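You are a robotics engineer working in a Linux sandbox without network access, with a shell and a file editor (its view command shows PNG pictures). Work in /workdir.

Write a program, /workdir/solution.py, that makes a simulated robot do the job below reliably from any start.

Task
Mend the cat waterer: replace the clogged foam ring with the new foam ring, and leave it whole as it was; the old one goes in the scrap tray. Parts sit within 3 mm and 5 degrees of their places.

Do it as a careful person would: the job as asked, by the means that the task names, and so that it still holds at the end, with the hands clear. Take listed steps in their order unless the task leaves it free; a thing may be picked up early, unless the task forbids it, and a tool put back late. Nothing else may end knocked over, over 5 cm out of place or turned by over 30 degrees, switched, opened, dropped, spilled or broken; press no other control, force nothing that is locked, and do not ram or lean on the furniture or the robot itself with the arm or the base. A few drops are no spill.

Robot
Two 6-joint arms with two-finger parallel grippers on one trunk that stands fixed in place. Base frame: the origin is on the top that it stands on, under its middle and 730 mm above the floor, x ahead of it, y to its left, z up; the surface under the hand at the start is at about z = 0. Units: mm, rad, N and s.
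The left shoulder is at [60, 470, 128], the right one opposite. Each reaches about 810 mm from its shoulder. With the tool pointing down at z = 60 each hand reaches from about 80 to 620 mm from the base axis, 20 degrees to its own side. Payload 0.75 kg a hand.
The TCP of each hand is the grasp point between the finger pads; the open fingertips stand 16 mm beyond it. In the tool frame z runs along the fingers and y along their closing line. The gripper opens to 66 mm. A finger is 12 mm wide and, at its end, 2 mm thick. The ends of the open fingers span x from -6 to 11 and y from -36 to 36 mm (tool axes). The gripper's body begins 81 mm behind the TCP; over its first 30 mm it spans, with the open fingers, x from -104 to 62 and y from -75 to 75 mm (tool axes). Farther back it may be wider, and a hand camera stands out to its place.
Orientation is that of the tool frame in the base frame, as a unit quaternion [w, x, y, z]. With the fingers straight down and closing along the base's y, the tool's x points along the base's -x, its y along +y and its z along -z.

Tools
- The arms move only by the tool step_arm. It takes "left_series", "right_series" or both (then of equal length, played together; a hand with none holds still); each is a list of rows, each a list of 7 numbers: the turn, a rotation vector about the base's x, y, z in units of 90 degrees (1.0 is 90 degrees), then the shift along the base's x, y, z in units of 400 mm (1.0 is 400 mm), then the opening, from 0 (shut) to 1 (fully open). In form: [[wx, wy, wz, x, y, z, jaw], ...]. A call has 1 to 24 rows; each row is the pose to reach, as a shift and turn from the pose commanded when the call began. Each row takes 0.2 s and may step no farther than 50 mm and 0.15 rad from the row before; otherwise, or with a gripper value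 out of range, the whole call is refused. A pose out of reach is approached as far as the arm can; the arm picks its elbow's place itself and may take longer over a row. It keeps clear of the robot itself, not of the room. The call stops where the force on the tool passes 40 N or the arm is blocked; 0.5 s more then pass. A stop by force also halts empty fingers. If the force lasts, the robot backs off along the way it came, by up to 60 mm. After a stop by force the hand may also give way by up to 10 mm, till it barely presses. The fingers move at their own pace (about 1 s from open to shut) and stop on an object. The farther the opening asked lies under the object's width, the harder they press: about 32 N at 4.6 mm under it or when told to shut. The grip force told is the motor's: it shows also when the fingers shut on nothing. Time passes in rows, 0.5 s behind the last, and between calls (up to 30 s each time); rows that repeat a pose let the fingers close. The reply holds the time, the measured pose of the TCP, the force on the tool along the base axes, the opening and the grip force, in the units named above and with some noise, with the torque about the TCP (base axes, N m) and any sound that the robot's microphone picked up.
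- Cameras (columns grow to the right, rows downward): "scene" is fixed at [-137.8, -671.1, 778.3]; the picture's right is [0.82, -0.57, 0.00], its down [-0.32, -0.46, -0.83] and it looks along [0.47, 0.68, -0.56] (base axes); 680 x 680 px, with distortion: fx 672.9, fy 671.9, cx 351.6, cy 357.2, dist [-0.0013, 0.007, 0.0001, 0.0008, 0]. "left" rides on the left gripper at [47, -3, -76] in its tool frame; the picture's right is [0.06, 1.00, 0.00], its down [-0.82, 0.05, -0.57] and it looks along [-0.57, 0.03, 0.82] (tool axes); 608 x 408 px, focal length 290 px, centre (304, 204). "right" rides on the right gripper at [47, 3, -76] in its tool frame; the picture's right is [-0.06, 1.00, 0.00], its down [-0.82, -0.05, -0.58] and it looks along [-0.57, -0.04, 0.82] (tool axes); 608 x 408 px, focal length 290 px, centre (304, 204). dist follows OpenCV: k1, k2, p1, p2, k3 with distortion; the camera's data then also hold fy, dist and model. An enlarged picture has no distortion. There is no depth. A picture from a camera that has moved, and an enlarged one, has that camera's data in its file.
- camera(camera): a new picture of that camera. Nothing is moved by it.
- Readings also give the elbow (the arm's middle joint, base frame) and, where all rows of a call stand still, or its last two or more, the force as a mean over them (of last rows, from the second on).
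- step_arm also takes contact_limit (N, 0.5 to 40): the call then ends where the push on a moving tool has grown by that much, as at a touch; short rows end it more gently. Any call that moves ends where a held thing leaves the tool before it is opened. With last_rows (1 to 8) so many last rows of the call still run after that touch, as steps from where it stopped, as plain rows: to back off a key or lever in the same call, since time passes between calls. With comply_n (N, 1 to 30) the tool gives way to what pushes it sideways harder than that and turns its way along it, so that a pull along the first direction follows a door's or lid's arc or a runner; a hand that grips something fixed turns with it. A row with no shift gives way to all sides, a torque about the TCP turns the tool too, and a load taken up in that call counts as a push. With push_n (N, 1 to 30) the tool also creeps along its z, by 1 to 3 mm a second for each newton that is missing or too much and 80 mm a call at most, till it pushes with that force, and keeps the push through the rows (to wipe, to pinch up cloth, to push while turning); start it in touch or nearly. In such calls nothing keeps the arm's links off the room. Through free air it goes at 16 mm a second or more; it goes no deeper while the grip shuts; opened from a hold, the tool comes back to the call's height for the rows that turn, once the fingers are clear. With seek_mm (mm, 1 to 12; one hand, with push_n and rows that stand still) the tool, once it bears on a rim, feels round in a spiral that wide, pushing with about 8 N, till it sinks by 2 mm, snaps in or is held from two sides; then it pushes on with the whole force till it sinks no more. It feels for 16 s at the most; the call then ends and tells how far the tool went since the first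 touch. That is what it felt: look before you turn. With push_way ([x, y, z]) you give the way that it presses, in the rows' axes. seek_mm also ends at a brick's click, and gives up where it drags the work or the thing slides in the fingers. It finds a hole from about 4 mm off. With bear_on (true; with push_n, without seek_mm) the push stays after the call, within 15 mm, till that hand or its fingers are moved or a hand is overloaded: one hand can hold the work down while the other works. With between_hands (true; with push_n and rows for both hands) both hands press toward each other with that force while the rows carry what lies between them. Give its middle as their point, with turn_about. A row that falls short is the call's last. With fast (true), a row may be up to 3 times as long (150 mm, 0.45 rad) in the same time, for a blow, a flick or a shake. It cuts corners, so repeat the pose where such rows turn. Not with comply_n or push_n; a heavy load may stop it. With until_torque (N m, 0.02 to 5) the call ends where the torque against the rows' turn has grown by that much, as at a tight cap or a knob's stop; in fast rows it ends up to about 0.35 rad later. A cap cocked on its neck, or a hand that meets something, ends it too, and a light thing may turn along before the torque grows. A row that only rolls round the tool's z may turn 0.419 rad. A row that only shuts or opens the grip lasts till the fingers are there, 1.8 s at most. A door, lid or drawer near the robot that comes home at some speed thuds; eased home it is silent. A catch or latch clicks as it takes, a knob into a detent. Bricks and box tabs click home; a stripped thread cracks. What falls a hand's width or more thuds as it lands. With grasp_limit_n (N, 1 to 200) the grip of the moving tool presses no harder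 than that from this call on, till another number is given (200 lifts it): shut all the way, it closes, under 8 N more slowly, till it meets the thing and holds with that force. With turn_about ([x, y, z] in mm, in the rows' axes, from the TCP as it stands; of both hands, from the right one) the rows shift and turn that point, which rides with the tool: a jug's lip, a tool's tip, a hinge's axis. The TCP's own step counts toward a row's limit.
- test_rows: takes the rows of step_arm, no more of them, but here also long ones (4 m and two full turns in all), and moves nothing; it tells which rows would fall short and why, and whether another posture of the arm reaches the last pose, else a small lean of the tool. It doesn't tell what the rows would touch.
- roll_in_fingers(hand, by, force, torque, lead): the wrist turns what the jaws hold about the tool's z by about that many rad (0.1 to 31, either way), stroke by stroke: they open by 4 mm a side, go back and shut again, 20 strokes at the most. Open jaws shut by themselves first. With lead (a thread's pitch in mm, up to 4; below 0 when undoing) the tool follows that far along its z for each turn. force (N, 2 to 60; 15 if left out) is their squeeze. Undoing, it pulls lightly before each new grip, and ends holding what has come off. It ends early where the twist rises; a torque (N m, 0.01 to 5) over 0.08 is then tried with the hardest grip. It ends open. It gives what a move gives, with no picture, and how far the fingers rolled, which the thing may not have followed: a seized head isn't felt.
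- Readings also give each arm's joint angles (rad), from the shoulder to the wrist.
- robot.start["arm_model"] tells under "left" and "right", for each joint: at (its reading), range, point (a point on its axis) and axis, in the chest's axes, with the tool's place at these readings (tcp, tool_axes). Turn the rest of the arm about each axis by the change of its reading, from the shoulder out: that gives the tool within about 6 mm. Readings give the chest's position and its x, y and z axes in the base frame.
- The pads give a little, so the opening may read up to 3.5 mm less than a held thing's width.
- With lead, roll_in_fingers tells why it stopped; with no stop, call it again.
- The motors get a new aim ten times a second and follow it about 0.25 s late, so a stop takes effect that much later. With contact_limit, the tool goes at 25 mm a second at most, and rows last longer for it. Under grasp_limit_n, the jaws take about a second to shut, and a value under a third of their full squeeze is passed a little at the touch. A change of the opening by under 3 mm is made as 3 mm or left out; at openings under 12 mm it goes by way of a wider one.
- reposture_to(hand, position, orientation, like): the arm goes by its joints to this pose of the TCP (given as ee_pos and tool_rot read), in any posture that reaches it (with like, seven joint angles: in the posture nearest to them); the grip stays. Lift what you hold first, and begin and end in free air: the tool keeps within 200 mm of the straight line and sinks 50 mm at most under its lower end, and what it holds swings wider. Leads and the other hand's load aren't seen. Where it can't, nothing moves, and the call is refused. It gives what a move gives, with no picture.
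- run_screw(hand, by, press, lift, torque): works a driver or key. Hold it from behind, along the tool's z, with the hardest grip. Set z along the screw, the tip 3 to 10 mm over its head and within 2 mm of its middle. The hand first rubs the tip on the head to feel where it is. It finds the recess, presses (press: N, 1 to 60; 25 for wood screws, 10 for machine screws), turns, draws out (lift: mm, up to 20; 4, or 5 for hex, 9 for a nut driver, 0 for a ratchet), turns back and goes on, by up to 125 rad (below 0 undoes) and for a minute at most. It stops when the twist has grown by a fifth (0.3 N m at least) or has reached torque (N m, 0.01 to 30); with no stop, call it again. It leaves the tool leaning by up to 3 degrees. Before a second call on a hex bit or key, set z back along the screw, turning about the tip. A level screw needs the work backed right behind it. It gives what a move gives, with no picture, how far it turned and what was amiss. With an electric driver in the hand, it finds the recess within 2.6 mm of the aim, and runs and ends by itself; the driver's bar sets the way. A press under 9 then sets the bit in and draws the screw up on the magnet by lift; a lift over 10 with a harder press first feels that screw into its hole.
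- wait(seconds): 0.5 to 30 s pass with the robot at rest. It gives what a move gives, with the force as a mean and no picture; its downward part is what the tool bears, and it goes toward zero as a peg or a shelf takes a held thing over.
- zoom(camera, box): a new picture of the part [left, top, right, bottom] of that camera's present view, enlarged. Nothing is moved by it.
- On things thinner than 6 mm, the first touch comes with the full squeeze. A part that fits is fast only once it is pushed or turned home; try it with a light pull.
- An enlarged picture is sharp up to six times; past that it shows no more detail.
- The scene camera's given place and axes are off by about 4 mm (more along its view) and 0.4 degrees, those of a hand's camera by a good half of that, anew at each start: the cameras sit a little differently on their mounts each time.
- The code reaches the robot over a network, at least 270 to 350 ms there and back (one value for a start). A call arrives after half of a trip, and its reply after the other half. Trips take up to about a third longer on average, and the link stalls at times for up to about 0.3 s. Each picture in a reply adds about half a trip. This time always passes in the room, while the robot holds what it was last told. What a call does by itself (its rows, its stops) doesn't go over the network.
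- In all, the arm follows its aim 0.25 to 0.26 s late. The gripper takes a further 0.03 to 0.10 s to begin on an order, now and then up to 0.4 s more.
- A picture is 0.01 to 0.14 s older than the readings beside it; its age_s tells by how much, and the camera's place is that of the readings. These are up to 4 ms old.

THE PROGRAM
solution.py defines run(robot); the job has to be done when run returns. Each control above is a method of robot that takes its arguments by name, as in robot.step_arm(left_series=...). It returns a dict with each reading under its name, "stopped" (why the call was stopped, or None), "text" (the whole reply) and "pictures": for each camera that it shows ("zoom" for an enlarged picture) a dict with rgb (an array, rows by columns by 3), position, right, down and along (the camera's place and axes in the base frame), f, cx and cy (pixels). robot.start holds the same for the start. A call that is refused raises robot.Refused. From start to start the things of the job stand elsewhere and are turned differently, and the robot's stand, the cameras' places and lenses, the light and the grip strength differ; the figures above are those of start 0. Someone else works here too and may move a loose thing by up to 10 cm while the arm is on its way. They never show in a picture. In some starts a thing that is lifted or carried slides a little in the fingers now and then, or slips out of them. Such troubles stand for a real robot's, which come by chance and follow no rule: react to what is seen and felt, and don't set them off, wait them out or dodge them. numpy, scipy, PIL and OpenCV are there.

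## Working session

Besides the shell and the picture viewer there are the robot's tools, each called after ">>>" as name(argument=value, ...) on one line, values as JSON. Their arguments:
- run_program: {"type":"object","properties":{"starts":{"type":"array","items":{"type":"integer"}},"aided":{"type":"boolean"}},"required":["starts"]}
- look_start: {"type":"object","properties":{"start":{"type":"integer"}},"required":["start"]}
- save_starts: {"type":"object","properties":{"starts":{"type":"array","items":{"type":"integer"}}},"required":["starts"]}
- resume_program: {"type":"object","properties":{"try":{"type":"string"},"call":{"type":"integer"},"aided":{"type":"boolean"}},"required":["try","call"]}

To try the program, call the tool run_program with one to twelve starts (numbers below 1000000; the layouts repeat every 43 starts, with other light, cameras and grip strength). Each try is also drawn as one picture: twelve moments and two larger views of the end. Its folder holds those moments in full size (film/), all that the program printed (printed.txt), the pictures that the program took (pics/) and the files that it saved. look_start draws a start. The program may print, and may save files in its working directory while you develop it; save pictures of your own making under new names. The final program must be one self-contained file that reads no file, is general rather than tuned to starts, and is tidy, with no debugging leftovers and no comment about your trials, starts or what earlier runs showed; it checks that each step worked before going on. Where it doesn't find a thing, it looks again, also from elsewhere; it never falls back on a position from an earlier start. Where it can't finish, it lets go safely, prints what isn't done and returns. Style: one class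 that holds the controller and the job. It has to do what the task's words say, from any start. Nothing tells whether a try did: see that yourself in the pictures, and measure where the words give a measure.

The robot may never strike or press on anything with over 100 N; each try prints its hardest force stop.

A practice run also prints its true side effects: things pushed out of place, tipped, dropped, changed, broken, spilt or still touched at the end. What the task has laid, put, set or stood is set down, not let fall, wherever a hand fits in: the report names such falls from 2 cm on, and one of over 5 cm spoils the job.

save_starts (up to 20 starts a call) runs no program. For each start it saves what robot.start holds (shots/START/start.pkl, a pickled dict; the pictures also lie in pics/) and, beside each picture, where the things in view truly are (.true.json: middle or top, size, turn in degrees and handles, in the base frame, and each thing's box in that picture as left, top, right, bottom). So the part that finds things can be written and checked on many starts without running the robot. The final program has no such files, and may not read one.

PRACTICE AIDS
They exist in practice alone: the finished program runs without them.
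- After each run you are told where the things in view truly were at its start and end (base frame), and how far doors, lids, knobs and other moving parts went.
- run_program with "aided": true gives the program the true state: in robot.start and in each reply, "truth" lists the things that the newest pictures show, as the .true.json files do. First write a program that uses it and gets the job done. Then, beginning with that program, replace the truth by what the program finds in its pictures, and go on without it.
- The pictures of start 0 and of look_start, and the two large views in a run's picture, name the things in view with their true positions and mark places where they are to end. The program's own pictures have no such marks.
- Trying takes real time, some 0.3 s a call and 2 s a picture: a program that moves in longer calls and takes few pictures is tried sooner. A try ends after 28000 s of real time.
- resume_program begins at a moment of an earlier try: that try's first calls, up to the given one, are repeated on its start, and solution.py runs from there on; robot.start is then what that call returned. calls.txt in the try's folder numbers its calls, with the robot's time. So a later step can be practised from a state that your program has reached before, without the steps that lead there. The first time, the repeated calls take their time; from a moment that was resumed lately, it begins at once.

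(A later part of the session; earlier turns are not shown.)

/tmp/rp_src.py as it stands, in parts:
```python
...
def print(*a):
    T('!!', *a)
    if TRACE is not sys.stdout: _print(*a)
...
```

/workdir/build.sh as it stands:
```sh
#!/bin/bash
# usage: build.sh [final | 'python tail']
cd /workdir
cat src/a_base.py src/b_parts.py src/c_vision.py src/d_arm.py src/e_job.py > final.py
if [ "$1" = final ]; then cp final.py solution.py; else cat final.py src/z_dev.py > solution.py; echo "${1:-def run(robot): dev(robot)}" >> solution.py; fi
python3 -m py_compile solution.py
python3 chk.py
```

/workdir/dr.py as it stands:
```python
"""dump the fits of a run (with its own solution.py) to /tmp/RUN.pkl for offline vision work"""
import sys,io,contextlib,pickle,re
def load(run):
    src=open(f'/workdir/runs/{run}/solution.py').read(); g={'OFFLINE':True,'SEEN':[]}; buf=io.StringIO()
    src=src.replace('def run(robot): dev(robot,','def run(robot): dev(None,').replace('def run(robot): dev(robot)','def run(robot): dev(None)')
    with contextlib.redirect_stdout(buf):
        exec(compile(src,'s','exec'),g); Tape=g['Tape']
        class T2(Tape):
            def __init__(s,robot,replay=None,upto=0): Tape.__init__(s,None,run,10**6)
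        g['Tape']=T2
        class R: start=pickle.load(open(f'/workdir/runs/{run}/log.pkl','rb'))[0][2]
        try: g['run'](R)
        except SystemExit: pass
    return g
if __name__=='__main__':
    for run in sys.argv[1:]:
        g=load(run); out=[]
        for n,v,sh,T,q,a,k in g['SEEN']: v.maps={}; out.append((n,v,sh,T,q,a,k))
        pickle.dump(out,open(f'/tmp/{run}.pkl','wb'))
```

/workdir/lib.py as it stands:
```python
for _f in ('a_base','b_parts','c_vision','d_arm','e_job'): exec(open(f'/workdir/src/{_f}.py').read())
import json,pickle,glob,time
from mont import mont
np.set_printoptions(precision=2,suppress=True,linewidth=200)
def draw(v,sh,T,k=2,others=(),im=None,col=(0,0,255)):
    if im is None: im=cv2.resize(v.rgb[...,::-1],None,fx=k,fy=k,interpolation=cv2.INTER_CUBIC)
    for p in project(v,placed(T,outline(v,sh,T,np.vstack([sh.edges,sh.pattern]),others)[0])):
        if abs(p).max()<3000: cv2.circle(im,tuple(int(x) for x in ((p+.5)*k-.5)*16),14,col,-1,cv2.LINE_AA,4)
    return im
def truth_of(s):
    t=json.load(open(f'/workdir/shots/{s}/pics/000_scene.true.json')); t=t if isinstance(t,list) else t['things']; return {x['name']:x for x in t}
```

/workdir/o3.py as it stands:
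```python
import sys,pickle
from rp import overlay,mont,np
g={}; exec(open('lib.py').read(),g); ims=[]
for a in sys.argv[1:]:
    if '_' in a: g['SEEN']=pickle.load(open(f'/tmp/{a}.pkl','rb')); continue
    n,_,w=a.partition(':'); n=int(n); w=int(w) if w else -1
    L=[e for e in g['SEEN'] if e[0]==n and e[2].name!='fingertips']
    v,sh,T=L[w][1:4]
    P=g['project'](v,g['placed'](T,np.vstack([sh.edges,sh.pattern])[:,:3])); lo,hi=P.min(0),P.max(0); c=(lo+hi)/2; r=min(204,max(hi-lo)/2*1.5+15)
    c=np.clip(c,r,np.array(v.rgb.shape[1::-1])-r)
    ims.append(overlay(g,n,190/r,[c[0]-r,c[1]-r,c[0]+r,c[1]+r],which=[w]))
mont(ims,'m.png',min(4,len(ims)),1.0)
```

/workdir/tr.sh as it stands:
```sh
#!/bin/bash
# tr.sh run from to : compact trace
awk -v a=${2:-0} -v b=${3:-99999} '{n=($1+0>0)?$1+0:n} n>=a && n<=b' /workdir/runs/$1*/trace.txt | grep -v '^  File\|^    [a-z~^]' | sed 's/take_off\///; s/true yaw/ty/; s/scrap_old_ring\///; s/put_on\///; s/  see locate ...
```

```bash
cd /workdir && grep -n "DROP" runs/028_start13/trace.txt runs/028_start14/trace.txt; ./tr.sh 028_start13 212 275 | cut -c1-150
```

```text
runs/028_start13/trace.txt:182:!! DROP new foam ring (0, 0, 40, 65, 25)
runs/028_start14/trace.txt:182:!! DROP new foam ring (0, 0, 40, 65, 25)
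runs/028_start14/trace.txt:256:!! DROP riser tube (0, 0, 35, 62, 25)
212 L take/grasp/settle [128.5 -44.3 58.1] F [1.2, -6.5, 0.0] gap 66.1 0.1 
213 L take/grasp/settle [128.7 -44.6 59.6] F [-0.4, -0.4, -0.8] gap 66.1 0.1 
214 L take/grasp/lower [130.8 -46.7 25.2] F [0.2, -1.0, 0.9] gap 66.1 0.0 
215 L take/grasp/settle [130.9 -46.1 24.8] F [-0.1, 1.7, 1.7] gap 66.1 0.1 
216 L take/grasp/settle [129.9 -42.9 20.9] F [0.3, -4.8, 0.2] gap 66.1 0.0 
217 L take/grasp/settle [130.4 -44.2 21.8] F [0.3, 1.2, -1.3] gap 66.1 0.0 
218 L take/grasp/set_jaw [130.2 -44.7 22.6] F [-0.28, 1.58, -1.12] gap 52.2 1.1 
219 L take/grasp [127.8 -45.1 139.6] F [1.4, 0.5, -1.6] gap 55.1 0.0 
220 see new foam ring [122.1 -54.1 111.8] [-0.1 -0.3 44. ] q 0.09 
220 see new foam ring [120.7 -41.3 96.3] [-0.6 2.2 44.2] q 0.11 
!! The new foam ring slipped from the fingers.
221 L withdraw/set_jaw [127.3 -45.3 141.6] F [0.34, 0.61, -1.81] gap 66.1 0.0 
222 L withdraw [127. -43.3 187.1] F [0.1, 5.4, -2.6] gap 66.1 0.2 
223 R withdraw/set_jaw [313.1 -181.8 240.6] F [-1.9, -0.77, -1.22] gap 65.5 0.1 
224 R withdraw [312.7 -182. 240.5] F [-1.3, -0.9, -1.4] gap 65.5 0.0 
225 L find/travel [331.7 142.6 108.9] F [0.6, -1.9, 1.4] gap 66.1 0.0 
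226 see waterer [362.5 145.5 7.9] [-0. 0. 0.1] q 0.61 
226 ref waterer [362.5 145.5 8. ] [-0. 0.1 0.1] q 0.61 
227 L take/find/travel [77.2 -45.7 122.5] F [-0.8, -1.3, 0.5] gap 66.1 0.1 
228 see new foam ring [126.7 -47.9 -9.4] [-0.2 0.3 45.2] q 0.68 
229 L take/grasp/travel [131.9 -44.6 67.5] F [-0.3, -1.3, 1.3] gap 66.1 0.1 
230 see new foam ring [127.5 -47.8 -10.8] [0.1 0.2 45. ] q 0.63 
231 L take/grasp/settle [127.5 -46.2 60.2] F [0.0, -0.8, 1.1] gap 66.1 0.1 
232 L take/grasp/settle [129.3 -46. 61.2] F [-1.4, 3.5, -1.0] gap 66.1 0.0 
233 L take/grasp/lower [130.5 -47.2 26. ] F [0.5, -0.6, 1.2] gap 66.1 0.0 
234 L take/grasp/lower [129.6 -46.4 24.2] F [-0.3, -1.8, 0.7] gap 66.1 0.1 
235 L take/grasp/set_jaw [129.4 -46.4 24.2] F [0.51, -1.5, 1.4] gap 52.2 0.9 
236 L take/grasp [128.9 -44.4 137.4] F [0.6, -0.6, -2.1] gap 54.2 0.0 
237 see new foam ring [120.3 -39.8 98. ] [0.1 0.6 45.1] q 0.07 err [-6.5 5.2 104. ] ty -85.0 tilt 180
237 see new foam ring [120.5 -37.5 92.4] [1.8 3.3 45.2] q 0.09 err [-5.2 6.8 98.3] ty -85.0 tilt 180
!! The new foam ring slipped from the fingers.
238 L withdraw/set_jaw [128.9 -44.1 138.3] F [0.15, -1.28, -1.28] gap 66.1 0.1 
239 L withdraw [128.7 -43.6 189.8] F [-0.7, 4.8, -1.6] gap 66.1 0.1 
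240 R withdraw/set_jaw [312.7 -182. 240.6] F [-1.13, -0.68, -1.41] gap 65.5 0.1 
241 R withdraw [312.7 -182. 240.6] F [-1.1, -0.5, -1.0] gap 65.5 0.0 
242 L find/travel [329.3 145. 105.9] F [-0.4, -0.5, 2.2] gap 66.1 0.1 
243 see waterer [362.8 145.4 7.8] [0.1 -0. 0. ] q 0.60 err [1.8 -3.6 -1.2] ty -90.0 tilt 0
243 ref waterer [362.8 145.4 7.8] [0.1 -0. 0.1] q 0.60 err [1.8 -3.6 -1.2] ty -90.0 tilt 0
244 L take/find/travel [80.6 -44.5 121.6] F [0.5, -1.1, 1.7] gap 66.1 0.0 
245 see new foam ring [126.2 -45.6 -9.5] [-0.1 0.4 45.2] q 0.67 err [-0.7 -0.5 -3.5] ty -85.0 tilt 180
246 L take/grasp/travel [131.1 -43.6 71.2] F [0.3, 0.4, 1.3] gap 66.1 0.0 
247 see new foam ring [127.2 -45.1 -10.5] [0. 0.2 45.1] q 0.60 err [0.2 -0.1 -4.5] ty -85.0 tilt 180
248 L take/grasp/settle [129. -42.5 59.3] F [0.3, -0.9, 1.3] gap 66.1 0.2 
249 L take/grasp/lower [128.4 -42.3 24.8] F [0.9, -1.2, -0.1] gap 66.1 0.1 
250 L take/grasp/set_jaw [128. -42.1 23.5] F [0.21, -0.09, 1.82] gap 54.2 1.5 
251 L take/grasp [130. -42.9 139. ] F [0.5, 0.2, -2.1] gap 55.1 0.1 
252 see new foam ring [126.3 -49.2 109.2] [-0.4 0.7 44.5] q 0.07 
252 see new foam ring [122.1 -53.5 95.7] [0.7 -0.4 44.6] q 0.10 
!! The new foam ring slipped from the fingers.
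253 L withdraw/set_jaw [130.1 -42.9 140. ] F [0.08, -0.97, -1.35] gap 66.1 0.0 
254 L withdraw [129.2 -41.2 188.2] F [-0.8, 5.7, -2.3] gap 66.1 0.0 
255 R withdraw/set_jaw [312.7 -182. 240.6] F [-1.06, -0.65, -1.05] gap 65.5 0.2 
256 R withdraw [312.7 -181.9 240.6] F [-0.9, -0.85, -1.19] gap 65.5 0.0 
257 L find/travel [329.1 140.9 106.1] F [0.7, -1.7, 1.0] gap 66.1 0.2 
258 see waterer [362.7 145.8 7.7] [0.1 -0. 0.1] q 0.60 
258 ref waterer [362.7 145.8 7.7] [0.1 -0. 0.1] q 0.60 
259 L take/find/travel [84.4 -43.2 126.2] F [0.5, 0.2, 1.0] gap 66.1 0.0 
260 see new foam ring [125.8 -44.7 -9.4] [-0.1 0.3 44.8] q 0.68 
261 L take/grasp/travel [128.3 -41.6 69.1] F [-0.5, -0.9, 1.2] gap 66.1 0.1 
262 see new foam ring [126.3 -44.4 -10.5] [0.2 0.2 44.4] q 0.67 
263 L take/grasp/settle [127.9 -42.2 58.7] F [-1.1, 2.6, -1.0] gap 66.1 0.1 
264 L take/grasp/lower [130.1 -44.4 23.4] F [-0.4, -0.6, 0.9] gap 66.1 0.1 
265 L take/grasp/settle [128.4 -42.2 21. ] F [0.4, -6.5, -1.4] gap 66.1 0.0 
266 L take/grasp/set_jaw [128.2 -41. 22.3] F [0.07, -1.18, -1.21] gap 55.1 0.0 
267 L take/grasp/set_jaw [128.2 -40.9 22.1] F [0.23, -1.13, -1.47] gap 66.1 0.0 
268 L take/grasp/set_jaw [126.7 -41.1 22.5] F [0.06, -1.15, -0.69] gap 51.6 1.3 row 2: the held thing left the tool; the command
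269 L take/grasp [132. -50.3 149.7] F [0.1, 0.2, -1.7] gap 51.6 0.8 
270 L put_in/insert/travel [360.4 147.5 100.6] F [0.3, -1.5, 0.7] gap 51.6 0.6 
271 see new foam ring [356. 148.1 67.7] [0.4 2.6 -4.2] q 0.49 err [2. -3. -2.3] ty -132.0 tilt 178
271 see new foam ring [356.1 148.1 67.5] [0.5 2.5 -0.9] q 0.48 err [2.1 -3.1 -2.5] ty -132.0 tilt 178
272 L put_in/insert/settle [362.6 145.4 89.7] F [1.5, -0.8, 2.5] gap 51.6 0.7 
273 L put_in/insert/settle [365.2 143.9 94.4] F [-1.3, 2.2, -0.2] gap 51.6 0.6 
274 L put_in/insert/settle [364.3 147.2 91.8] F [-0.5, -0.8, 1.1] gap 51.6 0.4 
275 L put_in/insert/settle [367.2 145.8 94.3] F [-2.4, 1.8, 0.5] gap 51.6 1.3 
```

```bash
cd /workdir && for r in 028_start13 028_start14 026_start2 026_start3; do echo == $r; grep -n -A3 "grasp/set_jaw.*gap 5[1-5]" runs/$r/trace.txt | grep -v "hold_down\|let_up\|travel\|^--" | sed 's/true yaw/ty/; s/  */ /g' | cut -c1-150 | tail -12; done; ./tr.sh 028_start12 0 16 | grep see; ./tr.sh 028_start13 276 320 | grep -v "settle\|withdraw" | cut -c1-140
```

```text
== 028_start13
273-236 L put_on/take/grasp/move [128.9 -44.4 137.4] F [0.6, -0.6, -2.1] gap 54.2 0.0 
274-237 see locate new foam ring [120.3 -39.8 98. ] [ 0.1 0.6 45.1] q 0.07 err [ -6.5 5.2 104. ] ty -85.0 tilt 180
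275-237 see locate new foam ring [120.5 -37.5 92.4] [ 1.8 3.3 45.2] q 0.09 err [-5.2 6.8 98.3] ty -85.0 tilt 180
290:250 L put_on/take/grasp/set_jaw [128. -42.1 23.5] F [0.21, -0.09, 1.82] gap 54.2 1.5 
291-251 L put_on/take/grasp/move [130. -42.9 139. ] F [0.5, 0.2, -2.1] gap 55.1 0.1 
292-252 see locate new foam ring [126.3 -49.2 109.2] [-0.4 0.7 44.5] q 0.07 
293-252 see locate new foam ring [122.1 -53.5 95.7] [ 0.7 -0.4 44.6] q 0.10 
309:266 L put_on/take/grasp/set_jaw [128.2 -41. 22.3] F [0.07, -1.18, -1.21] gap 55.1 0.0 
310-267 L put_on/take/grasp/set_jaw [128.2 -40.9 22.1] F [0.23, -1.13, -1.47] gap 66.1 0.0 
311:268 L put_on/take/grasp/set_jaw [126.7 -41.1 22.5] F [0.06, -1.15, -0.69] gap 51.6 1.3 row 2 (left hand): the held thing left the tool; the comman
312-269 L put_on/take/grasp/move [132. -50.3 149.7] F [0.1, 0.2, -1.7] gap 51.6 0.8 
314-271 see locate new foam ring [356. 148.1 67.7] [ 0.4 2.6 -4.2] q 0.49 err [ 2. -3. -2.3] ty -132.0 tilt 178
== 028_start14
178:153 L put_on/take/grasp/set_jaw [228.7 -15. 34.3] F [0.29, -0.43, 0.49] gap 52.4 0.8 
179-154 L put_on/take/grasp/move [226.9 -14.3 133.7] F [0.2, 0.7, -1.4] gap 52.4 1.0 
180-155 L put_on/take/grasp/move [232.3 -15. 140.1] F [0.6, -0.3, 0.7] gap 52.4 1.0 
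181-156 L put_on/take/grasp/move [224.8 -15.4 80.5] F [-0.3, -0.9, 1.0] gap 52.4 0.9 
211:176 L put_on/take/stand_up/grasp/set_jaw [217.2 -0.9 37.9] F [0.22, -0.71, 1.59] gap 54.1 0.4 
212-177 L put_on/take/stand_up/grasp/move [219.2 -0.5 136. ] F [-0.6, -0.1, -3.0] gap 54.1 0.5 
214-181 see locate new foam ring [291.4 -2.4 29.8] [ -0.5 0.9 -150.3] q 0.52 err [-7.2 3.8 -1.2] ty -20.0 tilt 3
229:195 L put_on/take/grasp/set_jaw [290.9 -6.1 34.2] F [2.25, -4.42, -0.71] gap 52.9 0.1 row 2 (left hand): the held thing left the tool; the command
230-196 L put_on/take/grasp/set_jaw [291.1 -6.7 33.7] F [0.73, -1.78, 0.35] gap 65.8 0.1 
231:197 L put_on/take/grasp/set_jaw [291.5 -6.9 34.7] F [0.21, -0.39, 0.22] gap 51.1 1.5 row 1 (left hand): the held thing left the tool; the command
232-198 L put_on/take/grasp/move [292.2 -12.7 147. ] F [-0.5, 0.1, -2.7] gap 52.4 1.5 
234-201 see locate new foam ring [351.3 155.4 71.5] [2.7 0.1 0.9] q 0.67 err [-5.7 2.3 -0.5] ty 129.0 tilt 3
== 026_start2
== 026_start3
1 see waterer [342.9 138.9 8.5] [0.1 -0. -0.8] q 0.59 err [-17.1 -11.2 -0.5] ty -90.0 tilt 0
2 see new foam ring [202.2 -75.1 2.2] [0.1 0.1 0.1] q 0.67 err [-15.7 -8.2 -0.8] ty -110.0 tilt 0
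4 see fingertips [261.8 155.2 255.2] [-0.4 -0.1 -153.7] q 0.61 
5 see waterer [357.8 154. 10.3] [0.5 -0.2 1.6] q 0.73 err [-2.3 3.7 1.3] ty -90.0 tilt 0
7 see waterer [353.5 136.7 12.4] [-0.7 0. -0.8] q 0.65 err [-6.5 -12.8 3.4] ty -90.0 tilt 0
9 see waterer [344.4 140.4 6.9] [0.7 -0.1 -2.6] q 0.55 err [-15.6 -10. -2.1] ty -90.0 tilt 0
11 see waterer [346.7 141. 9.5] [-0.1 0.2 -1.9] q 0.78 err [-13.2 -9. 0.5] ty -90.0 tilt 0
14 see fingertips [274.7 -47.8 226.9] [-8.4 2.3 78.7] q 0.75 
15 see waterer [368. 151.3 10.1] [-0.1 -2.2 -0.3] q 0.61 err [6.6 1.4 1. ] ty -90.0 tilt 0
276 L put_in/insert/lower [366.9 146.4 58.3] F [0.2, -0.1, -3.2] gap 53.6 10.2 row 13: touch
277 L put_in/insert/lower [367.1 146.1 57.1] F [0.5, 0.6, -1.1] gap 54.2 7.7 row 2: touch
278 L put_in/insert/lower [367.1 146.2 56.6] F [-1.2, 1.0, 3.1] gap 54.2 7.7 row 2: touch
279 L put_in/insert/travel [366.5 147.5 100.2] F [0.3, -0.5, -1.0] gap 53.9 7.1 
280 see new foam ring [356.5 145.7 77.1] [-1.8 3.8 -2.4] q 0.42 err [-5.1 -4.6 4. ] ty -129.0 tilt 171
280 see new foam ring [356. 145.8 77.6] [-1.7 3. -4.3] q 0.42 err [-5.9 -4.6 4.6] ty -129.0 tilt 171
285 L put_in/insert/lower [371.3 146.6 65.4] F [-1.4, 1.0, -1.5] gap 53.9 6.7 row 9: touch
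286 L put_in/insert/lower [371.8 146.9 63.9] F [-1.7, 1.9, -0.9] gap 53.9 6.4 row 3: touch
287 L put_in/insert/lower [373.9 146.4 61.8] F [-0.6, 0.4, -1.0] gap 53.9 6.3 row 3: touch
288 L put_in/insert/lower [375.4 146.3 61.3] F [0.7, 0.6, -1.0] gap 53.9 6.1 row 2: touch
289 L put_in/insert/travel [376.6 145.4 94.6] F [0.0, 0.6, -0.7] gap 53.9 6.4 
290 see new foam ring [363. 137.4 64.9] [-1.8 -1.7 -1.6] q 0.18 err [-12.7 -10.9 -3.1] ty -124.0 tilt 145
290 see new foam ring [362.4 138.6 62.6] [-0.4 -0.1 -0.5] q 0.18 err [-12.7 -10.3 -5.4] ty -124.0 tilt 145
295 L put_in/insert/lower [369.8 146.5 58.9] F [1.7, -1.6, -2.4] gap 53.9 5.8 row 10: touch
296 L put_in/insert/lower [369.6 146.5 57.8] F [0.7, 0.3, -1.6] gap 53.6 6.3 row 2: touch
297 L put_in/insert/lower [369.5 146.6 57.7] F [0.6, 1.6, 4.6] gap 53.1 31.9 row 2: the held thing left the tool; the command
!! The new foam ring slipped from the fingers.
302 L take/find/travel [316.7 140.3 134.8] F [0.9, -0.7, 0.6] gap 66.1 0.0 
303 see waterer [362.9 144.9 7.3] [0.1 0. 0. ] q 0.51 err [1.9 -3.2 -1.7] ty -90.0 tilt 0
303 ref waterer [362.9 144.9 7.3] [0.1 -0. 0.1] q 0.59 err [1.9 -3.2 -1.7] ty -90.0 tilt 0
303 see new foam ring [364.7 145. 9.7] [-0.1 0. -0.1] q 0.25 err [-1.3 -4. -23.3] ty -127.0 tilt 161
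303 see new foam ring [366. 145.2 19.7] [-0.6 0.8 -0. ] q 0.31 err [0.3 -3.5 -13.3] ty -127.0 tilt 161
303 see waterer [362.9 144.9 7.3] [0.1 -0. 0.1] q 0.51 err [1.9 -3.2 -1.7] ty -90.0 tilt 0
303 ref waterer [362.9 144.9 7.3] [0.1 -0.1 0.1] q 0.59 err [1.9 -3.2 -1.7] ty -90.0 tilt 0
303 see new foam ring [364.7 145. 9.6] [-0.1 0.1 -0.1] q 0.25 err [-1.3 -4. -23.4] ty -127.0 tilt 161
303 see new foam ring [366. 145.2 19.7] [-0.6 0.8 -0. ] q 0.31 err [0.3 -3.5 -13.4] ty -127.0 tilt 161
304 L take/find/travel [291.8 145.6 203.7] F [0.1, -0.6, -1.3] gap 66.1 0.1 
305 see waterer [362.1 143.8 7.4] [0. 0.2 0. ] q 0.54 err [1.3 -4.3 -1.6] ty -90.0 tilt 0
305 ref waterer [362. 143.8 7.5] [0.1 0.3 0. ] q 0.61 err [1.2 -4.3 -1.5] ty -90.0 tilt 0
305 see new foam ring [364.7 144. 8.4] [-0. -0. -0.] q 0.25 err [-1.3 -5. -24.6] ty -127.0 tilt 161
305 see new foam ring [367.6 144.8 21.2] [1.8 -9.6 0.9] q 0.41 err [-2.1 -4.9 -12.1] ty -127.0 tilt 161
306 L take/grasp/travel [366. 143.7 109.9] F [0.5, -0.9, 2.0] gap 66.1 0.1 
307 see waterer [362.2 144.9 7.7] [0. 0. 0.1] q 0.42 err [1.2 -3.1 -1.3] ty -90.0 tilt 0
307 ref waterer [362.2 144.9 7.7] [0.1 0. 0.2] q 0.51 err [1.2 -3.1 -1.3] ty -90.0 tilt 0
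307 see new foam ring [364.1 145.3 8.9] [-0. 0. -0.1] q 0.24 err [-1.9 -3.7 -24.1] ty -127.0 tilt 161
307 see new foam ring [362.6 145.5 22.1] [1.1 5.5 -0.2] q 0.30 err [-1.3 -3.9 -11. ] ty -127.0 tilt 161
!! The new foam ring is no longer where it was.
!! Stopped, since a step failed again and again. Not done: put on the new foam ring; put on the riser tube; put on the filter tray; put on t
316 L give_up/go_to_rest/travel [283. 305.3 323.7] F [0.7, 0.2, -1.9] gap 66.1 0.0 
317 R give_up/go_to_rest/travel [299.2 -465. 326.4] F [-2.6, 0.1, -2.0] gap 65.5 0.1 
left skew [-1.9 -3.3 7.7 37.8 -43.5 18.7] mount [1.4 0.8 -0.3] play [1.6 16.8 6.7 2.2 7.9 2.2]
right skew [21.8 15.9 -11.5 -75.7 0.6 33.1] mount [-1.2 1.6 -6.1] play [1.6 16.8 6.9 2.2 5.5 2. ]
!! calls 317 time 580.1
```

```bash
cd /workdir && python3 dr.py 028_start13 028_start14 028_start11 >/dev/null 2>&1; python3 o3.py 028_start13 228 230 271 280 028_start14 201 028_start11 166:-1 168:-1 171:0; python3 - <<'E'
import pickle
for r in ('028_start13','028_start14'):
    L=pickle.load(open(f'/workdir/runs/{r}/log.pkl','rb'))
    last=None
    for i,(n,k,o) in enumerate(L):
        for t in o.get('truth') or []:
            if ('new foam' in t['name']) and i>150 and i<225:
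                s=([round(x) for x in t['centre']],t.get('tilt'))
                if s!=last: print(i,s,end='; ')
                last=s
    print()
E
```

```text
151 ([267, -130, 25], 0); 155 ([267, -126, 25], 0); 156 ([256, -131, 113], 2); 157 ([256, -131, 114], 2); 158 ([264, -121, 120], 64); 159 ([266, -122, 70], 64); 160 ([304, -141, 37], 90); 161 ([298, -140, 37], 90); 180 ([297, -140, 36], 90); 181 ([297, -138, 127], 90); 182 ([124, -52, 54], 177); 183 ([124, -52, 53], 177); 184 ([129, -45, 31], 180); 185 ([128, -47, 16], 180); 196 ([126, -47, 123], 179); 198 ([129, -45, 58], 180); 199 ([129, -45, 57], 180); 200 ([128, -48, 33], 180); 201 ([128, -47, 16], 180); 202 ([127, -47, 16], 180); 
151 ([230, -17, 25], 0); 154 ([228, -16, 124], 1); 155 ([244, -25, 136], 66); 156 ([236, -26, 76], 65); 157 ([230, -14, 36], 90); 158 ([231, -13, 37], 90); 176 ([231, -14, 36], 90); 177 ([234, -13, 135], 91); 178 ([260, 6, 126], 64); 179 ([299, -5, 124], 5); 180 ([299, -5, 54], 3); 181 ([299, -6, 53], 3); 182 ([299, -3, 34], 2); 183 ([296, -5, 25], 0); 195 ([297, -5, 25], 0); 197 ([298, -6, 25], 0); 198 ([299, -11, 137], 1); 199 ([348, 129, 131], 2); 200 ([357, 152, 95], 3); 201 ([357, 152, 94], 3); 202 ([361, 150, 82], 0); 203 ([360, 150, 32], 2); 204 ([360, 149, 31], 0); 
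```

View /workdir/m.png

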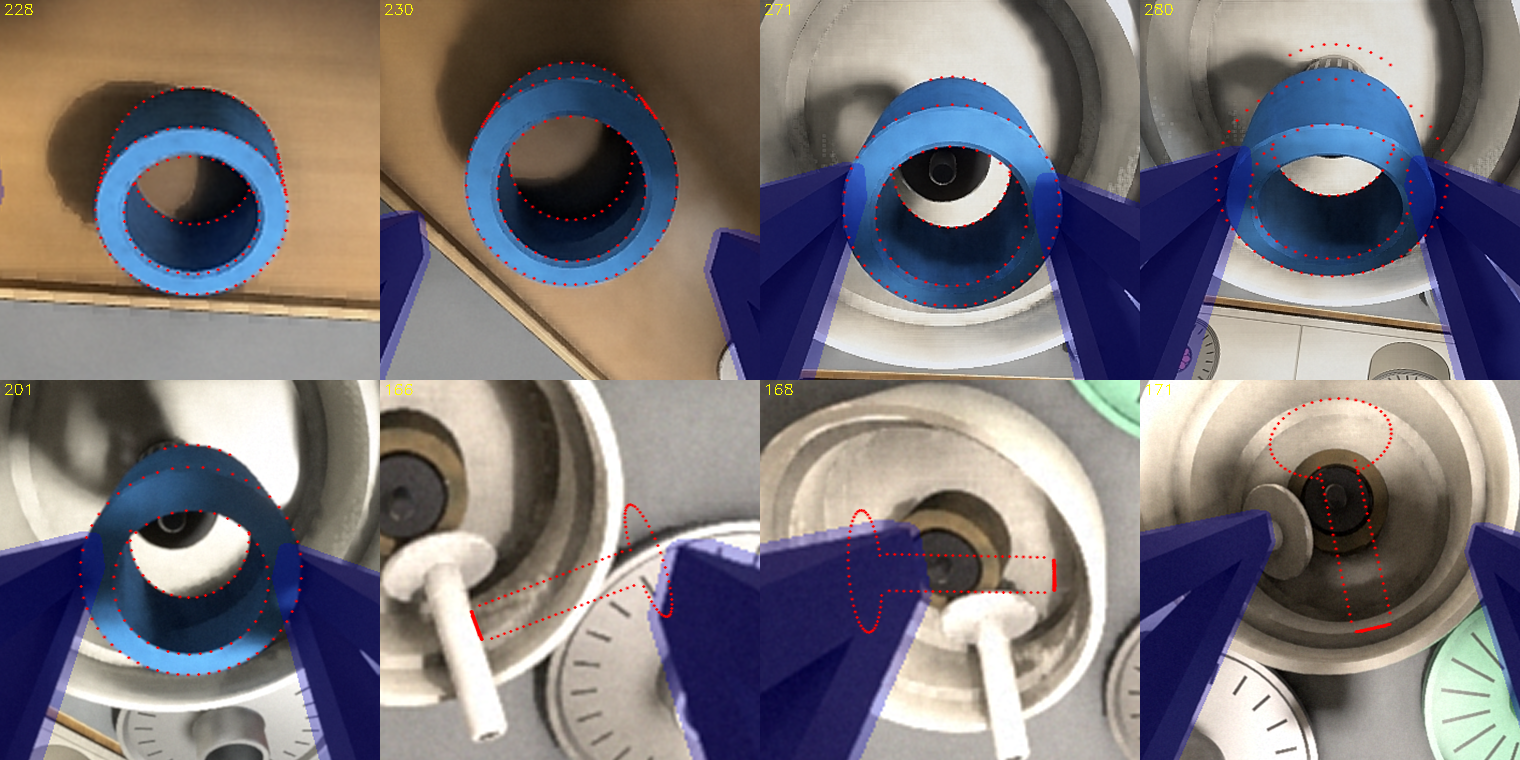

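```bash
cd /workdir && ./build.sh
```

```text
(no output)
```

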